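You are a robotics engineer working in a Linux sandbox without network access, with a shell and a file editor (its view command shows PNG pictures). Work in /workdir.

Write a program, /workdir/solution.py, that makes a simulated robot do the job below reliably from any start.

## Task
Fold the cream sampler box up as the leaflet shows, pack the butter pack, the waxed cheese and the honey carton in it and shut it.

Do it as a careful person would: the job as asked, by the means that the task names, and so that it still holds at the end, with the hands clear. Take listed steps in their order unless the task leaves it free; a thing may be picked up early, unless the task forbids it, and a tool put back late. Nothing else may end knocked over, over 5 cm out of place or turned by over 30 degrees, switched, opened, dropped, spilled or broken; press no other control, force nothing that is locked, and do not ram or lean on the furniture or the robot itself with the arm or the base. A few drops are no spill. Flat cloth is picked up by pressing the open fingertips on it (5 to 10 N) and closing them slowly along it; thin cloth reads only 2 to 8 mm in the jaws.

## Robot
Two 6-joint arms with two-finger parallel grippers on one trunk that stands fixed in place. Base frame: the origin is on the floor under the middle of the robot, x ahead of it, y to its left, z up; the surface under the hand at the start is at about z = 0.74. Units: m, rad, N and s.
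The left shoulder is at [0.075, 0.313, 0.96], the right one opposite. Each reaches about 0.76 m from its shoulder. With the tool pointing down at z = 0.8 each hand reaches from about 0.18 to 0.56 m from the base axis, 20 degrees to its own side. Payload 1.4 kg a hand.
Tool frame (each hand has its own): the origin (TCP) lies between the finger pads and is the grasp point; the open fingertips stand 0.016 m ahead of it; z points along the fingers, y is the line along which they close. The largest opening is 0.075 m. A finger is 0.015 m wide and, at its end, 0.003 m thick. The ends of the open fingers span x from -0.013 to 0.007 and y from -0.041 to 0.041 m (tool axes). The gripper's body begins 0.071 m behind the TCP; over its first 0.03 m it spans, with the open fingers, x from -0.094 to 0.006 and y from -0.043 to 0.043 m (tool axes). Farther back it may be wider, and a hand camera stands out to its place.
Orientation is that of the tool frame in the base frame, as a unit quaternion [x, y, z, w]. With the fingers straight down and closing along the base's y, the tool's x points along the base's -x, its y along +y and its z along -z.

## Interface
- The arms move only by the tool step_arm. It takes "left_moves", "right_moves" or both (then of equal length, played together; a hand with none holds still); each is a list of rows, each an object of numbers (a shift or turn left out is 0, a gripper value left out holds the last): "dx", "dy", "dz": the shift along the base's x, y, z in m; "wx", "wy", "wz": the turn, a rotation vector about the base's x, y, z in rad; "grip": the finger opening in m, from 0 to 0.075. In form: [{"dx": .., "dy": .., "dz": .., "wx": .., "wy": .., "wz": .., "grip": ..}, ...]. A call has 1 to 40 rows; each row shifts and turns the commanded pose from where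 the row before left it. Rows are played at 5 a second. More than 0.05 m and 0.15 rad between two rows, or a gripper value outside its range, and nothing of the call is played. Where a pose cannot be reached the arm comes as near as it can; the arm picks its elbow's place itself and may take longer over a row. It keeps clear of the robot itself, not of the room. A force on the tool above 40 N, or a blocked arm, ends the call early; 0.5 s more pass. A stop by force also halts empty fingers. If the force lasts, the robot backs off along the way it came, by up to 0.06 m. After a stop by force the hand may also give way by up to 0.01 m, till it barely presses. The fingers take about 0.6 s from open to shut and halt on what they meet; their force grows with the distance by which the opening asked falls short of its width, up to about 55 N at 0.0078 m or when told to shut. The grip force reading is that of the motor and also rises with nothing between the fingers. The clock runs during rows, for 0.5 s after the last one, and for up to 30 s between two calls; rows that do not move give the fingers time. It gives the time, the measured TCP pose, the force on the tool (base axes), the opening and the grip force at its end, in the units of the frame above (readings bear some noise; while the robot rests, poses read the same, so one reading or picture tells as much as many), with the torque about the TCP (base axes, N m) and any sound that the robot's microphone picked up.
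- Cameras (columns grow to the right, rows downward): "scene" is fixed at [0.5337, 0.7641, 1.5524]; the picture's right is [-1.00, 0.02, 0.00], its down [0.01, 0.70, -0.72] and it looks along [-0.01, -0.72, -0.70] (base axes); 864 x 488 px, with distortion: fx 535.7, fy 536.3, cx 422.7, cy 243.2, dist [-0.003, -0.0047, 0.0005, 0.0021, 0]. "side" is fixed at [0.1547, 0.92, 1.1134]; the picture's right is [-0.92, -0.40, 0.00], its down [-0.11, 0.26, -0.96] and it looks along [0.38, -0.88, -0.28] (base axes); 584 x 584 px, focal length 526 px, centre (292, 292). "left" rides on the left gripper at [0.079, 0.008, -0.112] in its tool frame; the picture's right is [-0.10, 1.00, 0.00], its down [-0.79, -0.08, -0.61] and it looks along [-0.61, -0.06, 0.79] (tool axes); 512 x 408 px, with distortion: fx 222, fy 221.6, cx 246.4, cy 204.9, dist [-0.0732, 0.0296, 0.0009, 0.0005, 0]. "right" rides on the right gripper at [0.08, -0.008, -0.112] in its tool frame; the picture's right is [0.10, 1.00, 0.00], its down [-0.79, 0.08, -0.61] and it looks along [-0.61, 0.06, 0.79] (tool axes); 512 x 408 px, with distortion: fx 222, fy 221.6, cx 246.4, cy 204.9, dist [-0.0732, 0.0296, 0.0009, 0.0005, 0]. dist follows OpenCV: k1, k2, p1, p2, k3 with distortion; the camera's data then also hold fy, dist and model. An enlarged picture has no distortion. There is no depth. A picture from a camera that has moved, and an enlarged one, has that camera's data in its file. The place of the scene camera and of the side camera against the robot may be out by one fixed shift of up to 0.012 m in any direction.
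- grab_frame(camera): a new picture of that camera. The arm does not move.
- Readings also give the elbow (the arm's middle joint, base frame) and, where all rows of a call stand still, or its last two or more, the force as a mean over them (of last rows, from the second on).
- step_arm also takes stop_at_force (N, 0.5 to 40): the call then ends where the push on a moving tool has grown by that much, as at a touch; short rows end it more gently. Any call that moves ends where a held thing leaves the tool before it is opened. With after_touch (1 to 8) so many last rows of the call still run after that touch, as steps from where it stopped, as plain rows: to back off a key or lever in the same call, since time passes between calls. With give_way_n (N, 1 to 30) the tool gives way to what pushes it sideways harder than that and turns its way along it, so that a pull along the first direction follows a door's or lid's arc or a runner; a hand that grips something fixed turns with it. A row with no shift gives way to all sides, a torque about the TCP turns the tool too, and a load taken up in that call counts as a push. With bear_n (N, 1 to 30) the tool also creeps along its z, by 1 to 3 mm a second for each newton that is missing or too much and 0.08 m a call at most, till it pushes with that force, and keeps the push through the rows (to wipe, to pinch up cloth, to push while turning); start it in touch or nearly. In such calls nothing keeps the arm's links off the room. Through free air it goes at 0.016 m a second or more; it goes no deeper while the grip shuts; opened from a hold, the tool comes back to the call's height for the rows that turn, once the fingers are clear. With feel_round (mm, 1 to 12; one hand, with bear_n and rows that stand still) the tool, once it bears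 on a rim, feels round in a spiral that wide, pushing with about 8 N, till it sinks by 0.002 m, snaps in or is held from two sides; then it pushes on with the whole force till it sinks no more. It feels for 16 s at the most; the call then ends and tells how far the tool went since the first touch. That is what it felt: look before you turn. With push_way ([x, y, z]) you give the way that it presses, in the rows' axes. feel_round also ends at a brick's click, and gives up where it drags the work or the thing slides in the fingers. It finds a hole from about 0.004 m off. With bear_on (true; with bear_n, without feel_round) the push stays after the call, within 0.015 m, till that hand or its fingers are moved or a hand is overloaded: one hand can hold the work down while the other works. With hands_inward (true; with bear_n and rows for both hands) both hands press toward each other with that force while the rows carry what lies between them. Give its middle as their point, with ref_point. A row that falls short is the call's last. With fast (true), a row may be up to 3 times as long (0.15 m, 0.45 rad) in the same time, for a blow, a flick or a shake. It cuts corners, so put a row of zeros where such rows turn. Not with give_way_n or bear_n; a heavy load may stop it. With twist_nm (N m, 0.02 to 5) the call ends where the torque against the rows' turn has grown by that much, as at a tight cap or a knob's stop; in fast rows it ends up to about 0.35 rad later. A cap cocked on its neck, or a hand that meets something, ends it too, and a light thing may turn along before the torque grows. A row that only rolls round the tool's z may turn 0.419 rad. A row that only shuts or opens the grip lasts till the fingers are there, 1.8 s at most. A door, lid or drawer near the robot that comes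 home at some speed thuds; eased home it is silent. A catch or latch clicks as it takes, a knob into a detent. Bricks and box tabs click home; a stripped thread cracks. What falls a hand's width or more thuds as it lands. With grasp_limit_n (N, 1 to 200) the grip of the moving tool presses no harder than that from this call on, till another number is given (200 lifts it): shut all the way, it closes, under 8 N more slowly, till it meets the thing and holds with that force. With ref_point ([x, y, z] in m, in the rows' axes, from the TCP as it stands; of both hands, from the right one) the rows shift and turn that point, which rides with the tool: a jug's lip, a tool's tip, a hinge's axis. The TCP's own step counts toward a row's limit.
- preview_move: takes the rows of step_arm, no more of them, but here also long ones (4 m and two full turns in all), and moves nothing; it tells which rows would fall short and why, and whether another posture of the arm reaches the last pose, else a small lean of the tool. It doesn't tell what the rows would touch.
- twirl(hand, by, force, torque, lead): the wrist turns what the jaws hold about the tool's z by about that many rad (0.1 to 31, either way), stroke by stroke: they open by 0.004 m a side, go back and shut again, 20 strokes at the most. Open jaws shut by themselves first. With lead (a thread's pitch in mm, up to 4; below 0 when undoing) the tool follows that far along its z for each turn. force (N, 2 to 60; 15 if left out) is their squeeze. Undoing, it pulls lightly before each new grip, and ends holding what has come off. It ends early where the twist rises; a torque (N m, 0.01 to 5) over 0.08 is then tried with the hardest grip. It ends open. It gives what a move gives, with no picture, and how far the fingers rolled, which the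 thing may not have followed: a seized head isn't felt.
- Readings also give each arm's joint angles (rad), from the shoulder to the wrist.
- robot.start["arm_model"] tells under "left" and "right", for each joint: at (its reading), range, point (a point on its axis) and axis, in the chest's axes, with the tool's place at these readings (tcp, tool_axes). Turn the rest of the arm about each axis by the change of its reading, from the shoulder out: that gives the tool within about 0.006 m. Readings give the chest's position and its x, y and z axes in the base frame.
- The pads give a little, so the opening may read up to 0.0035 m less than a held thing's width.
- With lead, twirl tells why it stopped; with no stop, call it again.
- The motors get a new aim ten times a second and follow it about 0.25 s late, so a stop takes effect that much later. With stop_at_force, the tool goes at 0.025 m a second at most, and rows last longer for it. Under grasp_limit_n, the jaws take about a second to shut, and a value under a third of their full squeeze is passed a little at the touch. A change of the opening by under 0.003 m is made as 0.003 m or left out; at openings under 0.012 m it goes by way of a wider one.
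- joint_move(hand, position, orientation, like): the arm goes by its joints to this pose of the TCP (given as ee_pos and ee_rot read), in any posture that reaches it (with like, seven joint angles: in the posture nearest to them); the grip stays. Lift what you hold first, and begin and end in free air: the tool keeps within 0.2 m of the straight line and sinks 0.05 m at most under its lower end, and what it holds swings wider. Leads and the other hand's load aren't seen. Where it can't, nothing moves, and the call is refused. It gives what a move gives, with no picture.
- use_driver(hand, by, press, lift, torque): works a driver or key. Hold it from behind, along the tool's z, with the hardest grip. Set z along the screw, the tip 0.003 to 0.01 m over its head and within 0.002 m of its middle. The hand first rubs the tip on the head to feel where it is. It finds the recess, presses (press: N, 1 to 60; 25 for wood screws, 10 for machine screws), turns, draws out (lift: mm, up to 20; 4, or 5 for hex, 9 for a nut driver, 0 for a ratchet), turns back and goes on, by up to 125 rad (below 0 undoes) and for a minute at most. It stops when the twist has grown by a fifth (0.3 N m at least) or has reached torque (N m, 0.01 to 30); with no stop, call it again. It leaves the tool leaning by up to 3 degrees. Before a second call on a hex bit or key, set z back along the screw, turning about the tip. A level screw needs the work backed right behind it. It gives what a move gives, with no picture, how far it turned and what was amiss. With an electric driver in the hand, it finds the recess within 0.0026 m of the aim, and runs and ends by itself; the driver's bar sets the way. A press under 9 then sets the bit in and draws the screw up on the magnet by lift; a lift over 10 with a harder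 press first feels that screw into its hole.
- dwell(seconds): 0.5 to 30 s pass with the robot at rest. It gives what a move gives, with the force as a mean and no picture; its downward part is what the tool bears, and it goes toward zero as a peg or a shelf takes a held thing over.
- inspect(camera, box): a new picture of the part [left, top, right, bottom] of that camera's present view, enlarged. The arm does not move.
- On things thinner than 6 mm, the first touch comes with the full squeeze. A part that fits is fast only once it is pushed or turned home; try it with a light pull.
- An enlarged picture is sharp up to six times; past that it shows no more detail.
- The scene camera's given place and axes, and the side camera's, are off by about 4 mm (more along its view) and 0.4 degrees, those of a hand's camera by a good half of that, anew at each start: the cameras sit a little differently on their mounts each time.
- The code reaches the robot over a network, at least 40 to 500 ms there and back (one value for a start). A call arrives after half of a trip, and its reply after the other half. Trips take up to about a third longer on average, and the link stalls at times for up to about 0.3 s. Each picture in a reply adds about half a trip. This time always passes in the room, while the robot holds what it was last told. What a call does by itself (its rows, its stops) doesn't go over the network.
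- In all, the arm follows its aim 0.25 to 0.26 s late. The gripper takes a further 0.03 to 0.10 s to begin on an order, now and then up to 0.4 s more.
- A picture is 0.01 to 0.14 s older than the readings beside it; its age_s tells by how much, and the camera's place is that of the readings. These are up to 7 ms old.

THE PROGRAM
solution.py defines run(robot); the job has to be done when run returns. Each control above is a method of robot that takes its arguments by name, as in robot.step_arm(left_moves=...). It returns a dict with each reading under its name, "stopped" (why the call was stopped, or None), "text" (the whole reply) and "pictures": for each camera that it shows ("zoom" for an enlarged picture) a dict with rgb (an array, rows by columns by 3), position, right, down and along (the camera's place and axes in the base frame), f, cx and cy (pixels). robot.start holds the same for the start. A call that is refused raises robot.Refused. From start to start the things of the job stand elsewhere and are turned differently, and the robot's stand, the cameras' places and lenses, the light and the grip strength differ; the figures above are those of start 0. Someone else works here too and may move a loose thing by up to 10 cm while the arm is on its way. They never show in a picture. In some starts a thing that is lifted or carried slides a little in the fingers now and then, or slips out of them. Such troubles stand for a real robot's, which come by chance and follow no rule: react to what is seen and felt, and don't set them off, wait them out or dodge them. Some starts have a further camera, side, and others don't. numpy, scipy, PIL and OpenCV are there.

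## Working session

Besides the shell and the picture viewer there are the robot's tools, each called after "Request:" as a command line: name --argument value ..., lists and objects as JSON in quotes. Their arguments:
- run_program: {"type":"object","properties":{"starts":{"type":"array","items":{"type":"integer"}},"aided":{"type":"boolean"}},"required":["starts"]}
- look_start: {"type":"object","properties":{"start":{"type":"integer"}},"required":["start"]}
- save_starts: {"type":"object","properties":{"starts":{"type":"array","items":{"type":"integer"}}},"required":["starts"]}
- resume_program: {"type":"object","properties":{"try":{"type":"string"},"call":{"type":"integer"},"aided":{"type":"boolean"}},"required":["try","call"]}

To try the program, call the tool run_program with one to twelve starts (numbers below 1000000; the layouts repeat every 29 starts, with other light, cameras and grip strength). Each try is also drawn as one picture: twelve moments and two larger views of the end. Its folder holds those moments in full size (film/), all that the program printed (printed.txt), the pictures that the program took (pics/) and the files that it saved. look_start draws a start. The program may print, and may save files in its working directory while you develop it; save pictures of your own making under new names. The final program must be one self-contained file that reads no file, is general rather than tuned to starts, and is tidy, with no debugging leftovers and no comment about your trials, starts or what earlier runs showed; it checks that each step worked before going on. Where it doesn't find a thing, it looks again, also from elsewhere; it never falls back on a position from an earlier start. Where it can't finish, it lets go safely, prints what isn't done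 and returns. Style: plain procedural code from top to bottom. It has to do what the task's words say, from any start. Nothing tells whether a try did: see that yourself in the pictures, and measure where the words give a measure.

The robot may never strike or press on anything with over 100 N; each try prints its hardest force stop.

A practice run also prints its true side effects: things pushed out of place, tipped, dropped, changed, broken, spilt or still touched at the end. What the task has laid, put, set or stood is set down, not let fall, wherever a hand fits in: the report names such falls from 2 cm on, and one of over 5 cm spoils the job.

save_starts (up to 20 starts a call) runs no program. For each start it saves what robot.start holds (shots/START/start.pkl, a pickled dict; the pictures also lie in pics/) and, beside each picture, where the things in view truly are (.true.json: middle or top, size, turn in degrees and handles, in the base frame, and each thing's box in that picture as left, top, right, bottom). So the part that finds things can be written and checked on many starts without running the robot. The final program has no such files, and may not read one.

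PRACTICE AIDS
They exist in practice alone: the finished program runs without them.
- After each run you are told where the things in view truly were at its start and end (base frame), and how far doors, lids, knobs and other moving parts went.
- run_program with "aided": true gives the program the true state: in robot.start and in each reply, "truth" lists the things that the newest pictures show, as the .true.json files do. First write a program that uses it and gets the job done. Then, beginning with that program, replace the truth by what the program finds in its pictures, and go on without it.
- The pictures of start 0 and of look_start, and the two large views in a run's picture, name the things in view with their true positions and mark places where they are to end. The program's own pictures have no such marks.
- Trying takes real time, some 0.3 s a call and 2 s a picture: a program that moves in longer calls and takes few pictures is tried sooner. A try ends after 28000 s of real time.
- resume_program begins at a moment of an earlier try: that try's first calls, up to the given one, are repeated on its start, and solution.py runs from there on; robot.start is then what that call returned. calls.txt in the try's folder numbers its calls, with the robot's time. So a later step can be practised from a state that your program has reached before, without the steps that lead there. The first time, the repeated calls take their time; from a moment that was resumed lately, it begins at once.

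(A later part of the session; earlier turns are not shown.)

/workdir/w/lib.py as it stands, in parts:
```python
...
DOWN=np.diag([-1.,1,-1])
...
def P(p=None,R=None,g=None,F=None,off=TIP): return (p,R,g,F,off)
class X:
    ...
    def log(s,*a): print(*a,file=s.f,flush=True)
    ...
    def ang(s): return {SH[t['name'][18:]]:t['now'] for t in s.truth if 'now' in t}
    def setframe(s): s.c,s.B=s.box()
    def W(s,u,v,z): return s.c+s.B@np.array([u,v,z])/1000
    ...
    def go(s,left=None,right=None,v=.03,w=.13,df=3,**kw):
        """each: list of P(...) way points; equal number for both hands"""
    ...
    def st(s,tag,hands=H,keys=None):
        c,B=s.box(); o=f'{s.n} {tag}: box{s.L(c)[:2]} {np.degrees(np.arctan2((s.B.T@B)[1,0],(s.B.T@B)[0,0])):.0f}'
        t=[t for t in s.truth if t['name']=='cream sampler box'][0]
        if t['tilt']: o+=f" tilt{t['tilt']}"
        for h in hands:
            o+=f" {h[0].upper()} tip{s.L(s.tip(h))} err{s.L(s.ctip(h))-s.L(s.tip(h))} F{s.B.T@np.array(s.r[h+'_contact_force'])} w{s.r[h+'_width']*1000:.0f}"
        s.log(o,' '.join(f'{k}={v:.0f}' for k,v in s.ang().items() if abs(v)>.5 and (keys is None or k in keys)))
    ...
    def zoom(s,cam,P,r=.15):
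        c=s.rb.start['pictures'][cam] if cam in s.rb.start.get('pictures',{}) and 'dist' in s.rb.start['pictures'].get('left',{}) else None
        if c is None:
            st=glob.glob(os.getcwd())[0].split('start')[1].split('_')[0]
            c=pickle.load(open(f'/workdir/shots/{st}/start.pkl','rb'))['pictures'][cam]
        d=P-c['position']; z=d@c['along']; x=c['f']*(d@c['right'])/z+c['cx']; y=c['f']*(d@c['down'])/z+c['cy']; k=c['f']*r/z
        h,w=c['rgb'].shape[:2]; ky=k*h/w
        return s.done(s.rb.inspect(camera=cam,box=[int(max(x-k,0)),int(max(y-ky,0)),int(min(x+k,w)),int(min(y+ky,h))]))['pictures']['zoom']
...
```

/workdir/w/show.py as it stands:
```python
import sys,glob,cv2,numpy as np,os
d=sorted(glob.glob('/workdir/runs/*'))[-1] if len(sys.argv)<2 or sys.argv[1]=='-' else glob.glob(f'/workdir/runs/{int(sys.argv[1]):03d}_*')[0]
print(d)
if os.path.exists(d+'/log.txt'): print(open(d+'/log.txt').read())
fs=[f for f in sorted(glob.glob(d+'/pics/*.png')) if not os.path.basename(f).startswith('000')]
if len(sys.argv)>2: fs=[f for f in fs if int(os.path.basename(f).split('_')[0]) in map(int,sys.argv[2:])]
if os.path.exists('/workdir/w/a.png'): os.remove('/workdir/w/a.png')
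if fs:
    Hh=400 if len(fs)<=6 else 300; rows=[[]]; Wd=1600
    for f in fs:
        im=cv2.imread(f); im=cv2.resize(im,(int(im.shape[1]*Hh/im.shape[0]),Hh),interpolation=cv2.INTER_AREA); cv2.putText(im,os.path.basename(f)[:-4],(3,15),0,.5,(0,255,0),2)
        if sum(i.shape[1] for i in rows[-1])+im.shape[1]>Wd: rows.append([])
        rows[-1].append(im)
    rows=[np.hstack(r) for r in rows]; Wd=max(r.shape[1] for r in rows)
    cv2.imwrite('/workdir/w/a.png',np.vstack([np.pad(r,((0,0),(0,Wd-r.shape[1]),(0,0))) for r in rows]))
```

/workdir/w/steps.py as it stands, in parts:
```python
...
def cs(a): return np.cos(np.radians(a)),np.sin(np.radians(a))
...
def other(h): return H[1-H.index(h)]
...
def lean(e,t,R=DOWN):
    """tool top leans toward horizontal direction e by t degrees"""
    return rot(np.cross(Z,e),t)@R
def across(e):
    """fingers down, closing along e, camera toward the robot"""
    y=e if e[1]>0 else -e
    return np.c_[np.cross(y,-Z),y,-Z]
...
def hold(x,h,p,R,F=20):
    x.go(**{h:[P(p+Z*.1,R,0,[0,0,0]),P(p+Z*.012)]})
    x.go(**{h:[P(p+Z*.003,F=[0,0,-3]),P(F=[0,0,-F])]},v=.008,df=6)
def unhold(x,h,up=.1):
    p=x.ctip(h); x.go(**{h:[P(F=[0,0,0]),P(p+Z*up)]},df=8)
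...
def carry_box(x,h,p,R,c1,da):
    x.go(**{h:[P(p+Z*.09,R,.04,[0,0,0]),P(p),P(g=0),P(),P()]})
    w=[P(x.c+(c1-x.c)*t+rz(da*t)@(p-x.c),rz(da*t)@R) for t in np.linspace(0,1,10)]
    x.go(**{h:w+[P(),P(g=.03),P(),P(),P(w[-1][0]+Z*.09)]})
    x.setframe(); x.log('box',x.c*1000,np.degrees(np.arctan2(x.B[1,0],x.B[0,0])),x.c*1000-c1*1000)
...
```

View /workdir/start0/pics/000_scene.png

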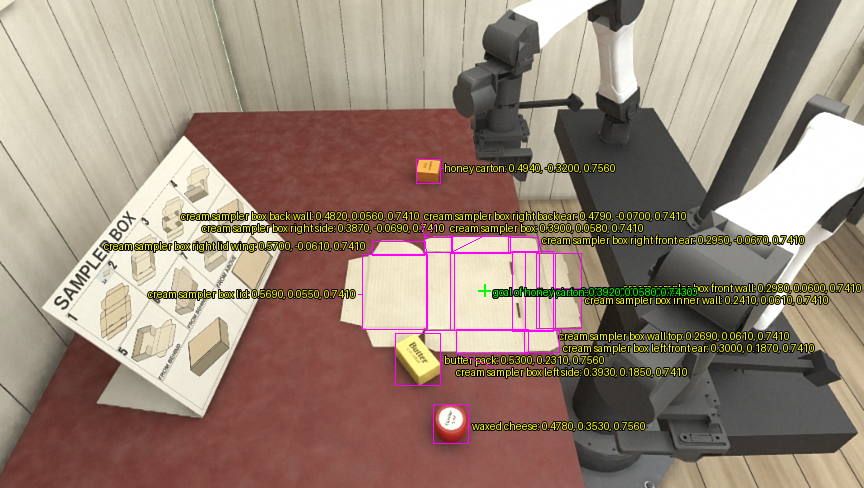

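```bash
cd /workdir; python w/show.py 44; ls runs | tail -8; ls pics | head; ls w; ls runs/044*/ runs/044*/film
```

```text
/workdir/runs/044_start0
sync left [ 0.  -0.3  0.2 -0.2 -0.2  0. ] []
{} z1.3  8:4/1.0 8:4/1.1 8:5/1.3 8:9/1.4 12:11/2.2 16:10/3.0 20:10/3.6 24:7/3.8 28:7/5.0 32:7/4.4 36:8/5.3 40:7/5.9 rest 1.3
{'way': -1} z0.9  8:4/1.4 8:4/0.8 8:6/1.6 8:10/1.1 4:24/-0.8 rest 8.3
{'yaw': 7} z0.9  8:11/-3.7 12:16/-3.2 16:15/-2.4 20:14/-1.8 24:12/-1.5 28:11/-0.6 32:29/-9.5 rest 21.5
{'yaw': -7} z1.4  8:42/-10.4 rest 21.2
  UNREACH left 0.107 [200.9  84.5  28.2] [0.4 1.3 0.6 1.2 1.4 0.4]
{'pitch': 7} z1.7  POP rest 50.0
{'pitch': -7} z5.0  8:87/-40.6 rest 50.0
  UNREACH left 0.092 [200.4  86.    2.8] [0.4 1.3 0.6 1.2 1.4 0.5]
  UNREACH left 0.103 [201.   81.5   6.8] [0.4 1.3 0.6 1.2 1.4 0.5]
{'yaw': 7, 'pitch': 7} z2.9  8:83/-40.0 rest 50.0
{'yaw': 7, 'pitch': -7} z4.0  8:87/-40.2 rest 50.0
  UNREACH left 0.09 [197.9  82.3  -0. ] [0.4 1.3 0.6 1.2 1.4 0.3]
  UNREACH left 0.099 [199.2  80.4   4.9] [0.4 1.3 0.6 1.2 1.4 0.3]
{'yaw': -7, 'pitch': 7} z-0.0  8:92/-38.2 rest 50.0
{'yaw': -7, 'pitch': -7} z5.1  8:91/-40.9 rest 50.0
{'N': 8} z2.2  8:86/-40.6 rest 50.0
  STOP stopped in row 13 (left hand): the arm was blocked (hand on something outside); the commanded pose is now the measured one
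  TEXT ['stops so far: 1', 'stopped in row 13 (left hand): the arm was blocked (hand on something outside); the commanded pose is now the measured one']

037_start0
038_start0
039_start0
040_start0
041_start0
042_start0
043_start0
044_start0
__pycache__
fitk.py
geo.py
kin.py
lib.py
rect.py
s0.png
s1.png
show.py
steps.py
top.py
runs/044_start0/:
calls.txt
film
film.png
log.txt
printed.txt
solution.py
states.pkl

runs/044_start0/film:
00_225s.png
01_240s.png
02_254s.png
03_270s.png
04_284s.png
05_301s.png
06_317s.png
07_334s.png
08_352s.png
09_371s.png
10_392s.png
11_395s.png
```

```bash
cd /workdir
cat > w/s2.py <<'E'
from steps import *
def over(x,h,o,e,L,top=175,key=None,wait=2,F=8,r=None,a0=10):
    r=r or L-.010; w=[]
    for a in np.linspace(a0,130,13):
        c,s=cs(a); w.append(P(o+r*(e*c+Z*s),F=(Z*c-e*s)*5 if a>40 else -e*3+Z*4))
    x.go(**{h:w}); x.st('130',[h],key)
    w=[]
    for a in np.linspace(140,top,4):
        c,s=cs(a); w.append(P(o+r*(e*c+Z*s)+Z*.004,F=(Z*c-e*s)*F))
    x.go(**{h:w+[P()]}); x.st('flat',[h],key)
    x.go(**{h:[P()]*(wait*5)}); x.st('flat',[h],key)
    w=[]
    for a in np.linspace(top,70,5):
        c,s=cs(a); w.append(P(o+r*(e*c+Z*s),F=[0,0,0]))
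    x.go(**{h:w+[P(o+e*(L+.02)+Z*(L+.02))]})
    x.st('rest',[],key)
def flap2(x):
    e=x.B@[1,0,0]; key=['fl','lid','bw']; R=across(e); p=x.W(-63,0,35); o=x.W(240,0,0); L=.0415
    x.go(right=[P(p+Z*.08,R,.04,[0,0,0]),P(p),P(g=0),P(),P()],left=[P(o+e*(L+.03)+Z*.06,lean(e,40,across(e)),0,[0,0,0])])
    x.go(right=[P(p+Z*.012,lean(e,-6,R),F=Z*1),P()]); x.st('lifted',H,key); x.zoom('side',x.W(100,0,20),.25)
    x.go(left=[P(o+e*(L+.02)+Z*.008),P(o+e*(L-.016)+Z*.008)],v=.015); x.st('under',['left'],key)
    x.go(right=[P(p,R,F=[0,0,0]),P(g=.04),P(),P(),P(p+Z*.09)]); x.st('down',['left'],key)
    hold(x,'right',x.W(170,0,0),lean(-e,25,across(e)),F=20); x.st('held',H,key); x.zoom('side',o,.12)
    over(x,'left',o,e,L,key=key,a0=20); x.zoom('side',o,.12)
    unhold(x,'right')
E
cat > solution.py <<'E'
import sys; sys.path.insert(0,'/workdir/w')
from s2 import *
def run(robot):
    x=X(robot,(30,102)); x.setframe(); x.log(x.c,np.degrees(np.arctan2(x.B[1,0],x.B[0,0])),x.ang())
    x.sync('left',x.W(300,0,130),DOWN); x.sync('right',x.W(-63,0,150),DOWN)
    flap2(x)
E
```

```text
(no output)
```

Request:
resume_program --try "030_start0" --call 102 --aided true

```text
start 0: the program ran to its end; ended at 255 s after 16 calls; force stops 0; side effects: none; picture: runs/045_start0/film.png
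truly, at the start (base frame, m): cream sampler box middle [0.39, 0.058, 0.741], turned -91.0 degrees; butter pack middle [0.53, 0.231, 0.756], turned 123.0 degrees; cream sampler box inside top [0.392, 0.058, 0.743], turned -91.0 degrees; waxed cheese middle [0.478, 0.353, 0.756], turned -108.0 degrees; honey carton middle [0.494, -0.32, 0.756], turned 81.0 degrees; cream sampler box right front ear middle [0.295, -0.067, 0.741], turned to -0.0 degrees (shut 90.0, open 0.0); cream sampler box right side middle [0.387, -0.069, 0.741], turned to 0.0 degrees (shut 90.0, open 0.0); cream sampler box front wall middle [0.298, 0.06, 0.741], turned to -0.0 degrees (shut 90.0, open 0.0); cream sampler box wall top middle [0.269, 0.061, 0.741], turned to -0.0 degrees (shut 90.0, open 0.0); cream sampler box right back ear middle [0.479, -0.07, 0.741], turned to 0.0 degrees (shut 90.0, open 0.0); cream sampler box inner wall middle [0.241, 0.061, 0.741], turned to -0.0 degrees (shut 90.0, open 0.0); cream sampler box back wall middle [0.482, 0.056, 0.741], turned to -0.0 degrees (shut 90.0, open 0.0); cream sampler box right lid wing middle [0.57, -0.061, 0.741], turned to 0.0 degrees (shut 90.0, open 0.0); cream sampler box left front ear middle [0.3, 0.187, 0.741], turned to -0.0 degrees (shut 90.0, open 0.0); cream sampler box left side middle [0.393, 0.185, 0.741], turned to 0.0 degrees (shut 90.0, open 0.0); cream sampler box lid middle [0.569, 0.055, 0.741], turned to -0.0 degrees (shut 90.0, open 0.0)
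truly, at the end (base frame, m): cream sampler box middle [0.393, -0.086, 0.742], turned -1.0 degrees; butter pack middle [0.356, 0.387, 0.756], turned 95.0 degrees; cream sampler box inside top [0.393, -0.085, 0.743], turned -1.0 degrees; waxed cheese middle [0.475, 0.369, 0.756], turned -124.0 degrees; honey carton middle [0.494, -0.32, 0.756], turned 81.0 degrees; cream sampler box lid flap middle [0.4, 0.171, 0.755], turned to 39.5 degrees (shut 90.0, open 0.0); cream sampler box lid middle [0.398, 0.093, 0.741], turned to 0.0 degrees (shut 90.0, open 0.0); cream sampler box back wall middle [0.396, 0.006, 0.742], turned to -0.0 degrees (shut 90.0, open 0.0); cream sampler box right back ear middle [0.472, -0.012, 0.767], turned to 62.4 degrees (shut 90.0, open 0.0); cream sampler box left back ear middle [0.32, -0.012, 0.767], turned to 71.7 degrees (shut 90.0, open 0.0); cream sampler box left lid wing middle [0.282, 0.099, 0.742], turned to 0.2 degrees (shut 90.0, open 0.0); cream sampler box right lid wing middle [0.514, 0.093, 0.742], turned to 0.2 degrees (shut 90.0, open 0.0); cream sampler box left side middle [0.291, -0.084, 0.767], turned to 89.2 degrees (shut 90.0, open 0.0); cream sampler box right side middle [0.495, -0.089, 0.767], turned to 89.2 degrees (shut 90.0, open 0.0); cream sampler box wall top middle [0.392, -0.15, 0.793], turned to 88.8 degrees (shut 90.0, open 0.0); cream sampler box inner wall middle [0.392, -0.146, 0.768], turned to 90.4 degrees (shut 90.0, open 0.0)
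truly, parts that move: cream sampler box right front ear turns from 90 (shut) to 0 (open) degrees: -0 at the start, -0 to 89.6 on the way, 89.6 at the end; cream sampler box right side turns from 90 (shut) to 0 (open) degrees: 0 at the start, 0 to 89.2 on the way, 89.2 at the end; cream sampler box front wall turns from 90 (shut) to 0 (open) degrees: -0 at the start, -0 to 89.5 on the way, 89.4 at the end; cream sampler box wall top turns from 90 (shut) to 0 (open) degrees: -0 at the start, -0 to 90.3 on the way, 88.8 at the end; cream sampler box right back ear turns from 90 (shut) to 0 (open) degrees: 0 at the start, 0 to 62.4 on the way, 62.4 at the end; cream sampler box inner wall turns from 90 (shut) to 0 (open) degrees: -0 at the start, -0 to 90.4 on the way, 90.4 at the end; cream sampler box back wall turns from 90 (shut) to 0 (open) degrees: -0 at the start, -1 to 2.4 on the way, -0 at the end; cream sampler box right lid wing turns from 90 (shut) to 0 (open) degrees: 0 at the start, 0 to 0.2 on the way, 0.2 at the end
```

```bash
cd /workdir; python w/show.py
```

```text
/workdir/runs/045_start0
[ 0.4 -0.1  0.7] 89.00000000000001 {'fl': 0.0, 'lid': -0.0, 'wt': 90.3, 'fw': 89.4, 'iw': 88.9, 'Lfe': 89.6, 'Lw': 0.1, 'Rfe': 89.6, 'Rw': 0.1, 'bw': 0.0, 'Rbe': 62.1}
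sync left [ 0.   0.4 -0.3  0.2 -0.3  0.1] []
sync right [ 0.3 -0.2  0.2 -0.2  0.1 -0.2] []
106 lifted: box[-1.  1.] 0 tilt5 L tip[312.3   1.1  60.2] err[-0.8 -1.1 -0.2] F[-0.6  1.2  0.3] w0 R tip[-65.6   1.5  45.8] err[ 2.6 -1.5  1.2] F[ 1.3 -1.2 -1.2] w9 bw=-1
108 under: box[-1.  1.] 0 tilt5 L tip[267.5   0.4   5. ] err[-2.  -0.4  3. ] F[ 1.2 -1.4 -1. ] w0 
109 down: box[-5.  -0.1] 0 tilt2 L tip[267.4   0.6   5. ] err[-1.9 -0.6  3. ] F[ 0.2 -0.7 -1.1] w0 lid=1
111 held: box[-7.   0.9] 0 L tip[268.    0.6   4.4] err[-2.5 -0.6  3.6] F[ 2.3 -1.4 -0.5] w0 R tip[164.4  -2.    1.3] err[5.6 2.  1.7] F[-1.4  2.5 19.8] w0 fl=21
113 130: box[-7.   0.9] 0 L tip[234.9  -0.9  13.6] err[-15.1   0.9  10.6] F[5.6 0.1 1.7] w0 fl=69
114 flat: box[-7.   0.9] 0 L tip[231.9  -1.1   2.9] err[-23.3   1.1   3.9] F[ 7.1  2.6 11. ] w0 fl=72
115 flat: box[-7.   0.9] 0 L tip[231.9  -1.1   2.9] err[-23.3   1.1   3.9] F[ 7.4  2.  12.1] w0 fl=72
116 rest: box[-7.   0.9] 0 fl=40
```

View /workdir/w/a.png

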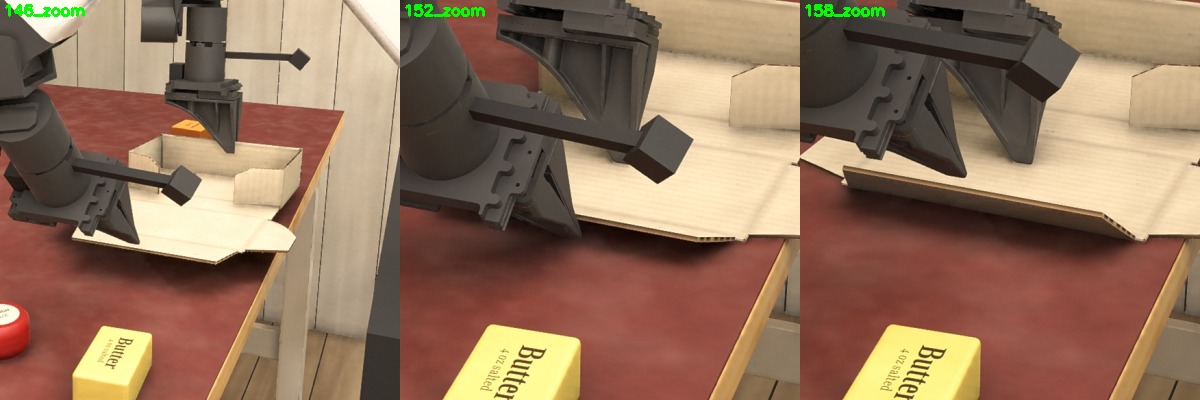

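```bash
cd /workdir; cat >> w/s2.py <<'E'
def over(x,h,o,e,L,key=None,wait=2,T=8,r=None,steps=((35,50,65),(80,95),(110,125),(140,155),(170,175))):
    r=r or L-.010
    for A in steps:
        w=[]
        for a in A:
            c,s=cs(a); w.append(P(o+r*(e*c+Z*s)+Z*.002,F=(Z*c-e*s)*T))
        x.go(**{h:w}); x.st(str(a),[h],key)
    x.go(**{h:[P(F=-14*Z-2*e)]+[P()]*(wait*5)}); x.st('flat',[h],key)
    w=[]
    for a in np.linspace(175,70,5):
        c,s=cs(a); w.append(P(o+r*(e*c+Z*s),F=[0,0,0]))
    x.go(**{h:w+[P(o+e*(L+.02)+Z*(L+.02))]})
    x.st('rest',[],key)
E
cat > solution.py <<'E'
import sys; sys.path.insert(0,'/workdir/w')
from s2 import *
def run(robot):
    x=X(robot,(45,111)); x.setframe()
    e=x.B@[1,0,0]; key=['fl','lid','bw']; o=x.W(240,0,0); L=.0415
    over(x,'left',o,e,L,key=key); x.zoom('side',o,.12)
    unhold(x,'right')
E
```

```text
(no output)
```

Request:
resume_program --try "045_start0" --call 111 --aided true

```text
start 0: the program ran to its end; ended at 256 s after 9 calls; force stops 0; side effects: none; picture: runs/046_start0/film.png
truly, at the start (base frame, m): cream sampler box middle [0.39, 0.058, 0.741], turned -91.0 degrees; butter pack middle [0.53, 0.231, 0.756], turned 123.0 degrees; cream sampler box inside top [0.392, 0.058, 0.743], turned -91.0 degrees; waxed cheese middle [0.478, 0.353, 0.756], turned -108.0 degrees; honey carton middle [0.494, -0.32, 0.756], turned 81.0 degrees; cream sampler box right front ear middle [0.295, -0.067, 0.741], turned to -0.0 degrees (shut 90.0, open 0.0); cream sampler box right side middle [0.387, -0.069, 0.741], turned to 0.0 degrees (shut 90.0, open 0.0); cream sampler box front wall middle [0.298, 0.06, 0.741], turned to -0.0 degrees (shut 90.0, open 0.0); cream sampler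 box wall top middle [0.269, 0.061, 0.741], turned to -0.0 degrees (shut 90.0, open 0.0); cream sampler box right back ear middle [0.479, -0.07, 0.741], turned to 0.0 degrees (shut 90.0, open 0.0); cream sampler box inner wall middle [0.241, 0.061, 0.741], turned to -0.0 degrees (shut 90.0, open 0.0); cream sampler box back wall middle [0.482, 0.056, 0.741], turned to -0.0 degrees (shut 90.0, open 0.0); cream sampler box right lid wing middle [0.57, -0.061, 0.741], turned to 0.0 degrees (shut 90.0, open 0.0); cream sampler box left front ear middle [0.3, 0.187, 0.741], turned to -0.0 degrees (shut 90.0, open 0.0); cream sampler box left side middle [0.393, 0.185, 0.741], turned to 0.0 degrees (shut 90.0, open 0.0); cream sampler box lid middle [0.569, 0.055, 0.741], turned to -0.0 degrees (shut 90.0, open 0.0)
truly, at the end (base frame, m): cream sampler box middle [0.393, -0.086, 0.742], turned -1.0 degrees; butter pack middle [0.356, 0.387, 0.756], turned 95.0 degrees; cream sampler box inside top [0.393, -0.084, 0.743], turned -1.0 degrees; waxed cheese middle [0.475, 0.369, 0.756], turned -124.0 degrees; honey carton middle [0.494, -0.32, 0.756], turned 81.0 degrees; cream sampler box lid flap middle [0.399, 0.151, 0.762], turned to 100.5 degrees (shut 90.0, open 0.0); cream sampler box lid middle [0.398, 0.093, 0.741], turned to 0.0 degrees (shut 90.0, open 0.0); cream sampler box back wall middle [0.396, 0.006, 0.742], turned to -0.0 degrees (shut 90.0, open 0.0); cream sampler box right back ear middle [0.472, -0.012, 0.767], turned to 62.4 degrees (shut 90.0, open 0.0); cream sampler box left back ear middle [0.32, -0.012, 0.767], turned to 71.7 degrees (shut 90.0, open 0.0); cream sampler box right lid wing middle [0.514, 0.093, 0.742], turned to 0.2 degrees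 (shut 90.0, open 0.0); cream sampler box left lid wing middle [0.282, 0.099, 0.742], turned to 0.3 degrees (shut 90.0, open 0.0); cream sampler box right side middle [0.495, -0.089, 0.767], turned to 89.2 degrees (shut 90.0, open 0.0); cream sampler box left side middle [0.291, -0.084, 0.767], turned to 89.2 degrees (shut 90.0, open 0.0); cream sampler box wall top middle [0.392, -0.15, 0.793], turned to 88.8 degrees (shut 90.0, open 0.0); cream sampler box inner wall middle [0.392, -0.146, 0.768], turned to 90.4 degrees (shut 90.0, open 0.0)
truly, parts that move: cream sampler box right front ear turns from 90 (shut) to 0 (open) degrees: -0 at the start, -0 to -0 on the way, -0 at the end; cream sampler box right side turns from 90 (shut) to 0 (open) degrees: 0 at the start, 0 to 89.2 on the way, 89.2 at the end; cream sampler box front wall turns from 90 (shut) to 0 (open) degrees: -0 at the start, -0 to 89.5 on the way, 89.4 at the end; cream sampler box wall top turns from 90 (shut) to 0 (open) degrees: -0 at the start, -0 to 90.3 on the way, 88.8 at the end; cream sampler box right back ear turns from 90 (shut) to 0 (open) degrees: 0 at the start, 0 to 62.4 on the way, 62.4 at the end; cream sampler box inner wall turns from 90 (shut) to 0 (open) degrees: -0 at the start, -0 to 90.4 on the way, 90.4 at the end; cream sampler box back wall turns from 90 (shut) to 0 (open) degrees: -0 at the start, -1 to 2.4 on the way, -0 at the end; cream sampler box right lid wing turns from 90 (shut) to 0 (open) degrees: 0 at the start, 0 to 0.2 on the way, 0.2 at the end
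```

```bash
cd /workdir; python w/show.py; head -c 600 runs/045*/calls.txt; tail -18 runs/045*/calls.txt | cut -c1-100
```

```text
/workdir/runs/046_start0
112 65: box[0. 0.] 0 L tip[242.6   0.2  36.1] err[10.7 -0.2 -5.5] F[ 3.2 -1.7 -3.3] w0 fl=85
113 95: box[0. 0.] 0 L tip[223.7   1.1  37.9] err[13.5 -1.1 -4.5] F[ 3.8 -1.2 -1.3] w0 fl=116
114 125: box[0. 0.] 0 L tip[213.4   1.2  29.6] err[ 8.5 -1.2 -1.8] F[3.9 0.6 2.7] w0 fl=137
115 155: box[0. 0.] 0 L tip[206.1   0.9  13. ] err[ 5.3 -0.9  2.3] F[ 0.  -0.3  4.5] w0 fl=170
116 175: box[0. 0.] 0 L tip[207.2   1.    9.7] err[ 1.4 -1.  -5. ] F[0.6 1.2 9.8] w0 fl=172
117 flat: box[0. 0.] 0 L tip[206.7   1.1   8.4] err[ 2.  -1.1 -3.7] F[ 1.1  0.8 15.5] w0 fl=172
118 rest: box[0. 0.] 0 fl=100

1 3.0 s step_arm
2 5.0 s step_arm
3 6.6 s step_arm
4 8.6 s step_arm
5 10.4 s step_arm
6 11.6 s step_arm
7 14.0 s step_arm
8 15.8 s step_arm
9 17.5 s step_arm
10 19.3 s step_arm
11 25.0 s step_arm
12 27.4 s step_arm
13 28.5 s step_arm
14 29.9 s step_arm
15 32.5 s step_arm
16 35.5 s step_arm
17 40.1 s step_arm
18 44.1 s step_arm
19 46.5 s step_arm
20 49.0 s step_arm
21 51.2 s step_arm
22 55.8 s step_arm
23 59.8 s step_arm
24 63.0 s step_arm
25 64.8 s step_arm
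26 66.3 s step_arm
27 68.5 s step_arm
28 70.1 s step_arm
29 71.7 s step_arm
30 73.5 s step_arm
31 74.9 s step_arm
32 77.3 s step_arm
33 79101 225.2 s step_arm
102 227.6 s step_arm
103 228.5 s joint_move
104 229.5 s joint_move
105 233.1 s step_arm
106 234.1 s step_arm
107 234.1 s inspect
108 236.2 s step_arm
109 238.4 s step_arm
110 241.2 s step_arm
111 242.7 s step_arm
112 242.8 s inspect
113 246.2 s step_arm
114 248.0 s step_arm
115 250.6 s step_arm
116 253.0 s step_arm
117 253.0 s inspect
118 255.1 s step_arm
```

```bash
cd /workdir
cat runs/038*/solution.py runs/039*/solution.py; head -5 runs/039*/log.txt; tail -3 runs/046*/calls.txt
```

```text
import sys; sys.path.insert(0,'/workdir/w')
from steps import *
def run(robot):
    x=X(robot,(30,102)); x.setframe()
    x.go(left=P(np.array([.3,.3,.9])))
    carry_box(x,'right',x.W(-25,-101.5,26),x.B@DOWN,np.array([.34,0,.74]),-89)
    wing(x,'right')
    unhold(x,'left'); x.go(left=P(x.W(190,170,100))); x.setframe()
    wing(x,'left')
    unhold(x,'right'); x.st('end',[])
import sys; sys.path.insert(0,'/workdir/w')
from steps import *
def run(robot):
    x=X(robot,(30,102)); x.setframe()
    x.go(left=P(np.array([.3,.3,.9])))
    carry_box(x,'right',x.W(-25,-101.5,26),x.B@DOWN,np.array([.29,0,.74]),-89)
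    wing(x,'right')
    unhold(x,'left'); x.go(left=P(x.W(190,170,100))); x.setframe()
    wing(x,'left')
    unhold(x,'right'); x.st('end',[])
box [299.  -2. 740.] 0.0 [ 9. -2.  0.]
  seat -7.962468649982668 0.7970008066436884
  seat -11.366184946512028 1.2670287240654776
111 bitten: box[0. 0.] 0 R tip[188.  -13.   22.5] err[ -3.7 -80.7   0.5] F[-2.5 -1.4 -0.6] w50 Rw=8
112 rest: box[0. 0.] 0 Rw=8
118 254.2 s step_arm
119 254.2 s inspect
120 256.3 s step_arm
```

```bash
cd /workdir; cat >> w/s2.py <<'E'
def wing2(x,h):
    s=sg(h); k=other(h); e=x.B@[0,s,0]; o=x.W(190,s*97.3,0); key=['Lw','Rw','lid','bw']; L=.042; R=across(e); p=x.W(35,-s*101.5,33)
    x.go(**{k:[P(p+Z*.09,R,.04,[0,0,0]),P(p),P(g=0),P(),P()],h:[P(o+e*(L+.03)+Z*.08,lean(e,45,R),0,[0,0,0])]})
    x.go(**{k:[P(p+Z*.018,lean(e,-3,R),F=Z*1),P()]}); x.st('lifted',[k],key); x.zoom('side',x.W(100,0,20),.25)
    x.go(**{h:[P(o+e*(L+.02)+Z*.007),P(o+e*(L-.013)+Z*.007)]},v=.015)
    x.go(**{k:[P(p,R,F=[0,0,0]),P(g=.04),P(),P(),P(p+Z*.1)]}); x.st('down',[h],key)
    hold(x,k,x.W(178,-s*35,0),lean(-e,15,R),F=20); x.st('held',H,key)
    x.setframe(); o=x.W(190,s*97.3,0)
    over(x,h,o,e,L,key=key,T=5.5,steps=((35,50,65),(80,95,110,125),(140,155,170,175))); x.zoom('side',o,.15)
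    unhold(x,k); x.setframe()
E
cat > solution.py <<'E'
import sys; sys.path.insert(0,'/workdir/w')
from s2 import *
def run(robot):
    x=X(robot,(46,120)); x.setframe()
    x.go(left=P(np.array([.3,.3,.9]),DOWN))
    carry_box(x,'right',x.W(-25,-101.5,26),x.B@DOWN,np.array([.29,0,.74]),-89)
    wing2(x,'left'); wing2(x,'right'); x.st('end',[])
E
```

```text
(no output)
```

Request:
resume_program --try "046_start0" --call 120 --aided true

```text
start 0: the program ran to its end; ended at 321 s after 31 calls; force stops 0; side effects: none; picture: runs/047_start0/film.png
truly, at the start (base frame, m): cream sampler box middle [0.39, 0.058, 0.741], turned -91.0 degrees; butter pack middle [0.53, 0.231, 0.756], turned 123.0 degrees; cream sampler box inside top [0.392, 0.058, 0.743], turned -91.0 degrees; waxed cheese middle [0.478, 0.353, 0.756], turned -108.0 degrees; honey carton middle [0.494, -0.32, 0.756], turned 81.0 degrees; cream sampler box right front ear middle [0.295, -0.067, 0.741], turned to -0.0 degrees (shut 90.0, open 0.0); cream sampler box right side middle [0.387, -0.069, 0.741], turned to 0.0 degrees (shut 90.0, open 0.0); cream sampler box front wall middle [0.298, 0.06, 0.741], turned to -0.0 degrees (shut 90.0, open 0.0); cream sampler box wall top middle [0.269, 0.061, 0.741], turned to -0.0 degrees (shut 90.0, open 0.0); cream sampler box right back ear middle [0.479, -0.07, 0.741], turned to 0.0 degrees (shut 90.0, open 0.0); cream sampler box inner wall middle [0.241, 0.061, 0.741], turned to -0.0 degrees (shut 90.0, open 0.0); cream sampler box back wall middle [0.482, 0.056, 0.741], turned to -0.0 degrees (shut 90.0, open 0.0); cream sampler box right lid wing middle [0.57, -0.061, 0.741], turned to 0.0 degrees (shut 90.0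, open 0.0); cream sampler box left front ear middle [0.3, 0.187, 0.741], turned to -0.0 degrees (shut 90.0, open 0.0); cream sampler box left side middle [0.393, 0.185, 0.741], turned to 0.0 degrees (shut 90.0, open 0.0); cream sampler box lid middle [0.569, 0.055, 0.741], turned to -0.0 degrees (shut 90.0, open 0.0)
truly, at the end (base frame, m): cream sampler box middle [0.285, 0.009, 0.742], turned -93.0 degrees; butter pack middle [0.356, 0.387, 0.756], turned 95.0 degrees; cream sampler box inside top [0.286, 0.009, 0.743], turned -93.0 degrees; waxed cheese middle [0.475, 0.369, 0.756], turned -124.0 degrees; honey carton middle [0.494, -0.32, 0.756], turned 81.0 degrees; cream sampler box right lid wing middle [0.46, -0.117, 0.742], turned to 0.9 degrees (shut 90.0, open 0.0); cream sampler box left lid wing middle [0.472, 0.092, 0.76], turned to 99.9 degrees (shut 90.0, open 0.0); cream sampler box lid flap middle [0.521, -0.004, 0.762], turned to 100.2 degrees (shut 90.0, open 0.0); cream sampler box lid middle [0.464, -0.001, 0.742], turned to 0.1 degrees (shut 90.0, open 0.0); cream sampler box left back ear middle [0.361, 0.079, 0.766], turned to 71.6 degrees (shut 90.0, open 0.0); cream sampler box back wall middle [0.377, 0.004, 0.742], turned to -0.1 degrees (shut 90.0, open 0.0); cream sampler box right back ear middle [0.357, -0.072, 0.767], turned to 62.9 degrees (shut 90.0, open 0.0); cream sampler box right side middle [0.279, -0.093, 0.767], turned to 89.1 degrees (shut 90.0, open 0.0); cream sampler box left side middle [0.29, 0.11, 0.767], turned to 91.3 degrees (shut 90.0, open 0.0); cream sampler box wall top middle [0.221, 0.012, 0.793], turned to 88.7 degrees (shut 90.0, open 0.0); cream sampler box inner wall middle [0.225, 0.012, 0.768],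 turned to 90.5 degrees (shut 90.0, open 0.0)
truly, parts that move: cream sampler box right front ear turns from 90 (shut) to 0 (open) degrees: -0 at the start, -0 to -0 on the way, -0 at the end; cream sampler box right side turns from 90 (shut) to 0 (open) degrees: 0 at the start, 0 to 89.3 on the way, 89.1 at the end; cream sampler box front wall turns from 90 (shut) to 0 (open) degrees: -0 at the start, -0 to 89.4 on the way, 89.4 at the end; cream sampler box wall top turns from 90 (shut) to 0 (open) degrees: -0 at the start, -0 to 88.8 on the way, 88.7 at the end; cream sampler box right back ear turns from 90 (shut) to 0 (open) degrees: 0 at the start, 0 to 62.9 on the way, 62.9 at the end; cream sampler box inner wall turns from 90 (shut) to 0 (open) degrees: -0 at the start, -0 to 90.5 on the way, 90.5 at the end; cream sampler box back wall turns from 90 (shut) to 0 (open) degrees: -0 at the start, -0.8 to 0.9 on the way, -0.1 at the end; cream sampler box right lid wing turns from 90 (shut) to 0 (open) degrees: 0 at the start, 0 to 1.5 on the way, 0.9 at the end
```

```bash
cd /workdir; python w/show.py
```

```text
/workdir/runs/047_start0
box [294.  -1. 740.] 1.0 [ 4. -1.  0.]
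125 lifted: box[-2.1 -4. ] 0 tilt2 R tip[  35.5 -103.7   48.9] err[-0.5  2.2  2.1] F[ 2.   1.4 -1.8] w2 bw=-1
128 down: box[-1.1 -8. ] 0 tilt2 L tip[191.  127.9   7.7] err[-1.  -1.6 -0.7] F[ 0.6 -0.5 -0.3] w0 Lw=1
130 held: box[-2.1 -8. ] -1 L tip[191.5 128.4   6.8] err[-1.5 -2.1  0.2] F[ 0.6  0.3 -0.1] w0 R tip[175.5 -37.6  -0.2] err[2.5 2.6 3.2] F[ 0.   0.6 19.9] w0 Lw=6 Rw=1
131 65: box[ 0. -1.] 0 L tip[191.1 113.5  36.6] err[-1.3 -2.7 -5.6] F[-2.7  3.3 -0.6] w0 Lw=58 Rw=1
132 125: box[ 0. -1.] 0 L tip[190.6  80.1  28.4] err[-0.3 -1.1 -0.2] F[2.  3.1 2. ] w0 Lw=124 Rw=1
133 175: box[ 0. -1.] 0 L tip[190.5  70.9  11.2] err[ 0.  -5.5 -6.4] F[-2.3  2.9  7.8] w0 Lw=172 Rw=1
134 flat: box[ 0. -1.] 0 L tip[190.2  71.1   8.5] err[ 0.4 -5.7 -3.7] F[ 2.7  3.5 16.5] w0 Lw=172 Rw=1
135 rest: box[ 0. -1.] 0 Rw=1 Lw=100
139 lifted: box[-7. 14.] -4 tilt1 L tip[ 34.6 102.4  48.1] err[ 0.4 -0.9  2.9] F[ 1.2 -1.3 -0.6] w2 Rw=1 bw=-1 Lw=100
142 down: box[-7. 18.] -4 tilt2 R tip[ 188.3 -129.8    5.1] err[1.7 3.5 1.9] F[ 2.2 -1.4  0.2] w0 Rw=2 bw=1
144 held: box[-7. 19.] -3 L tip[176.1  34.7   1. ] err[1.9 0.3 2. ] F[ 0.2 -1.3 21.3] w0 R tip[ 188.2 -129.6    5.1] err[1.8 3.3 1.9] F[ 1.8 -0.8  0.1] w0 Rw=1 Lw=100
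145 65: box[0. 0.] -0 R tip[184.7 -90.   48.2] err[  6.  -20.8 -17.2] F[-0.1 -1.8 -1.4] w0 Lw=100 Rw=1
146 125: box[0. 0.] -0 R tip[182.6 -68.8  25.8] err[  6.4 -10.2   2.4] F[ 6.4  0.2 -1.9] w0 Rw=1 Lw=100
147 175: box[0. 0.] -0 R tip[181.5 -70.4   1.3] err[6.8 5.  3.5] F[-4.3 -1.8  6.3] w0 Rw=1 Lw=100
148 flat: box[0. 0.] -0 R tip[180.7 -71.   -1. ] err[7.6 5.5 5.8] F[-0.8 -2.3 13.7] w0 Rw=1 Lw=100
149 rest: box[0. 0.] -0 Lw=100 Rw=1
151 end: box[0. 0.] -0 Rw=1 Lw=100 fl=100 Lbe=72 Rbe=63 Rs=89 Ls=91 wt=89 iw=90
```

View /workdir/w/a.png

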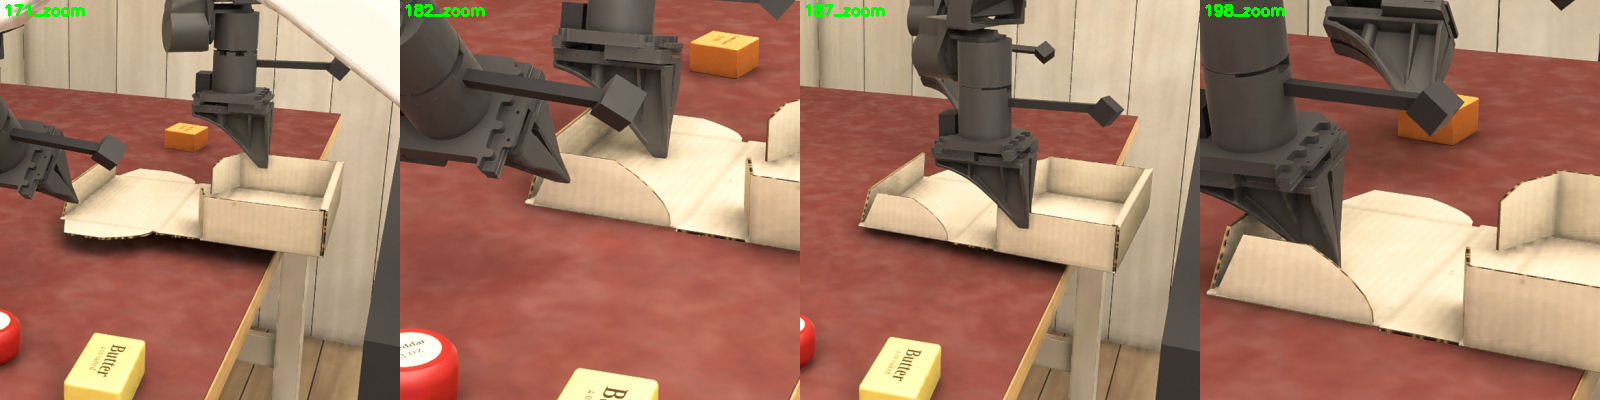

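```bash
cd /workdir
cat >> w/s2.py <<'E'
def set_lid(x,top=65):
    e=x.B@[1,0,0]; key=['fl','lid','bw']; R=across(e); p=x.W(-63,0,35); o=x.W(66.5,0,0); L=.215; r=L-.022
    x.go(right=[P(p+Z*.08,R,.04,[0,0,0]),P(p),P(g=0),P(),P()],left=[P(o+e*(L+.03)+Z*.06,lean(e,50,R),0,[0,0,0])])
    x.go(right=[P(p+Z*.014,lean(e,-7,R),F=Z*1),P()]); x.st('lifted',[],key)
    x.go(left=[P(o+e*(L+.02)+Z*.008),P(o+e*r+Z*.008)],v=.015)
    def at(a): c,s=cs(a); return P(o+r*(e*c+Z*s),lean(e,np.interp(a,[10,60],[50,60]),R),F=(Z*c-e*s)*1)
    x.go(right=[P(p,R,F=[0,0,0]),P(F=-6*Z)],left=[at(5),at(10)]); x.st('down',H,key)
    x.go(left=[at(a) for a in np.linspace(15,top,8)]+[P()]*3); x.st('top',H,key); x.zoom('side',x.W(100,0,80),.25)
    x.go(left=[at(a) for a in np.linspace(top,12,6)]+[P(o+e*(L+.03)+Z*.04,F=[0,0,0])],right=[P(F=[0,0,0])]); x.st('rest',[],key)
    x.go(right=[P(g=.04),P(),P(),P(p+Z*.1)]); x.setframe(); x.st('free',[],key)
def fold(x,h,o,e,L,ph,T,lk=20):
    k=other(h); R=across(e); key=['Lw','Rw','lid','bw','fl']
    x.go(**{h:[P(o+e*(L+.03)+Z*.08,lean(e,45,R),0,[0,0,0]),P(o+e*(L+.025)+Z*.008)]})
    x.go(**{h:[P(o+e*(L-.013)+Z*.007)]},v=.015)
    d=ph-x.W(66.5,x.L(ph)[1],0); r=np.linalg.norm(d); U=d/r; o2=ph-d
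    def at(a): c,s=cs(a); return o2+r*(U*c+Z*s)
    x.go(**{k:[P(at(50)+Z*.03,lean(-e,lk,R),0,[0,0,0])]+[P(at(a)) for a in (50,40,30,20,10)]})
    x.go(**{k:[P(ph+Z*.003,F=-3*Z),P(F=-20*Z)]},v=.008,df=6); x.st('held',H,key)
    over(x,h,o,e,L,key=key,T=T,steps=((35,50,65),(80,95,110,125),(140,155,170,175)))
    x.go(**{k:[P(F=[0,0,0])]+[P(at(a)) for a in (10,20,30,40,50)]+[P(at(50)+Z*.04)]},df=8); x.st('free',[],key); x.zoom('side',o+Z*.03,.2); x.setframe()
E
cat > solution.py <<'E'
import sys; sys.path.insert(0,'/workdir/w')
from s2 import *
def run(robot):
    x=X(robot,(45,104)); x.setframe()
    set_lid(x)
    fold(x,'left',x.W(240,0,0),x.B@[1,0,0],.0415,x.W(170,0,0),6.5,25)
    x.go(left=P(np.array([.3,.35,.95]),DOWN))
    carry_box(x,'right',x.W(-25,-101.5,26),x.B@DOWN,np.array([.29,0,.74]),-89)
    for h in H:
        s=sg(h); fold(x,h,x.W(190,s*97.3,0),x.B@[0,s,0],.042,x.W(178,-s*35,0),5.5,15)
    x.st('end',[])
E
```

```text
(no output)
```

Request:
resume_program --try "045_start0" --call 104 --aided true

```text
start 0: the program ran to its end; ended at 323 s after 44 calls; force stops 0; side effects: none; picture: runs/048_start0/film.png
truly, at the start (base frame, m): cream sampler box middle [0.39, 0.058, 0.741], turned -91.0 degrees; butter pack middle [0.53, 0.231, 0.756], turned 123.0 degrees; cream sampler box inside top [0.392, 0.058, 0.743], turned -91.0 degrees; waxed cheese middle [0.478, 0.353, 0.756], turned -108.0 degrees; honey carton middle [0.494, -0.32, 0.756], turned 81.0 degrees; cream sampler box right front ear middle [0.295, -0.067, 0.741], turned to -0.0 degrees (shut 90.0, open 0.0); cream sampler box right side middle [0.387, -0.069, 0.741], turned to 0.0 degrees (shut 90.0, open 0.0); cream sampler box front wall middle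 [0.298, 0.06, 0.741], turned to -0.0 degrees (shut 90.0, open 0.0); cream sampler box wall top middle [0.269, 0.061, 0.741], turned to -0.0 degrees (shut 90.0, open 0.0); cream sampler box right back ear middle [0.479, -0.07, 0.741], turned to 0.0 degrees (shut 90.0, open 0.0); cream sampler box inner wall middle [0.241, 0.061, 0.741], turned to -0.0 degrees (shut 90.0, open 0.0); cream sampler box back wall middle [0.482, 0.056, 0.741], turned to -0.0 degrees (shut 90.0, open 0.0); cream sampler box right lid wing middle [0.57, -0.061, 0.741], turned to 0.0 degrees (shut 90.0, open 0.0); cream sampler box left front ear middle [0.3, 0.187, 0.741], turned to -0.0 degrees (shut 90.0, open 0.0); cream sampler box left side middle [0.393, 0.185, 0.741], turned to 0.0 degrees (shut 90.0, open 0.0); cream sampler box lid middle [0.569, 0.055, 0.741], turned to -0.0 degrees (shut 90.0, open 0.0)
truly, at the end (base frame, m): cream sampler box middle [0.293, -0.004, 0.742], turned -88.0 degrees; butter pack middle [0.356, 0.387, 0.756], turned 95.0 degrees; cream sampler box inside top [0.295, -0.004, 0.743], turned -88.0 degrees; waxed cheese middle [0.475, 0.369, 0.756], turned -124.0 degrees; honey carton middle [0.494, -0.32, 0.756], turned 81.0 degrees; cream sampler box right lid wing middle [0.466, -0.093, 0.782], turned to 99.4 degrees (shut 90.0, open 0.0); cream sampler box lid flap middle [0.517, 0.002, 0.806], turned to 92.0 degrees (shut 90.0, open 0.0); cream sampler box left lid wing middle [0.464, 0.113, 0.775], turned to 36.2 degrees (shut 90.0, open 0.0); cream sampler box left back ear middle [0.363, 0.073, 0.768], turned to 71.6 degrees (shut 90.0, open 0.0); cream sampler box lid middle [0.468, 0.001, 0.764], turned to 22.4 degrees (shut 90.0, open 0.0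); cream sampler box back wall middle [0.385, -0.001, 0.742], turned to -1.8 degrees (shut 90.0, open 0.0); cream sampler box right back ear middle [0.371, -0.078, 0.768], turned to 62.7 degrees (shut 90.0, open 0.0); cream sampler box left side middle [0.29, 0.098, 0.767], turned to 89.1 degrees (shut 90.0, open 0.0); cream sampler box right side middle [0.295, -0.106, 0.767], turned to 89.2 degrees (shut 90.0, open 0.0); cream sampler box wall top middle [0.229, -0.006, 0.792], turned to 88.9 degrees (shut 90.0, open 0.0); cream sampler box left front ear middle [0.227, 0.067, 0.767], turned to 89.6 degrees (shut 90.0, open 0.0)
truly, parts that move: cream sampler box right front ear turns from 90 (shut) to 0 (open) degrees: -0 at the start, -0 to 89.6 on the way, 89.6 at the end; cream sampler box right side turns from 90 (shut) to 0 (open) degrees: 0 at the start, 0 to 89.3 on the way, 89.2 at the end; cream sampler box front wall turns from 90 (shut) to 0 (open) degrees: -0 at the start, -0 to 90.5 on the way, 89.4 at the end; cream sampler box wall top turns from 90 (shut) to 0 (open) degrees: -0 at the start, -0 to 90.4 on the way, 88.9 at the end; cream sampler box right back ear turns from 90 (shut) to 0 (open) degrees: 0 at the start, 0 to 62.7 on the way, 62.7 at the end; cream sampler box inner wall turns from 90 (shut) to 0 (open) degrees: -0 at the start, -0 to 90.4 on the way, 90.3 at the end; cream sampler box back wall turns from 90 (shut) to 0 (open) degrees: -0 at the start, -1.8 to -0 on the way, -1.8 at the end; cream sampler box right lid wing turns from 90 (shut) to 0 (open) degrees: 0 at the start, 0 to 172 on the way, 99.4 at the end
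```

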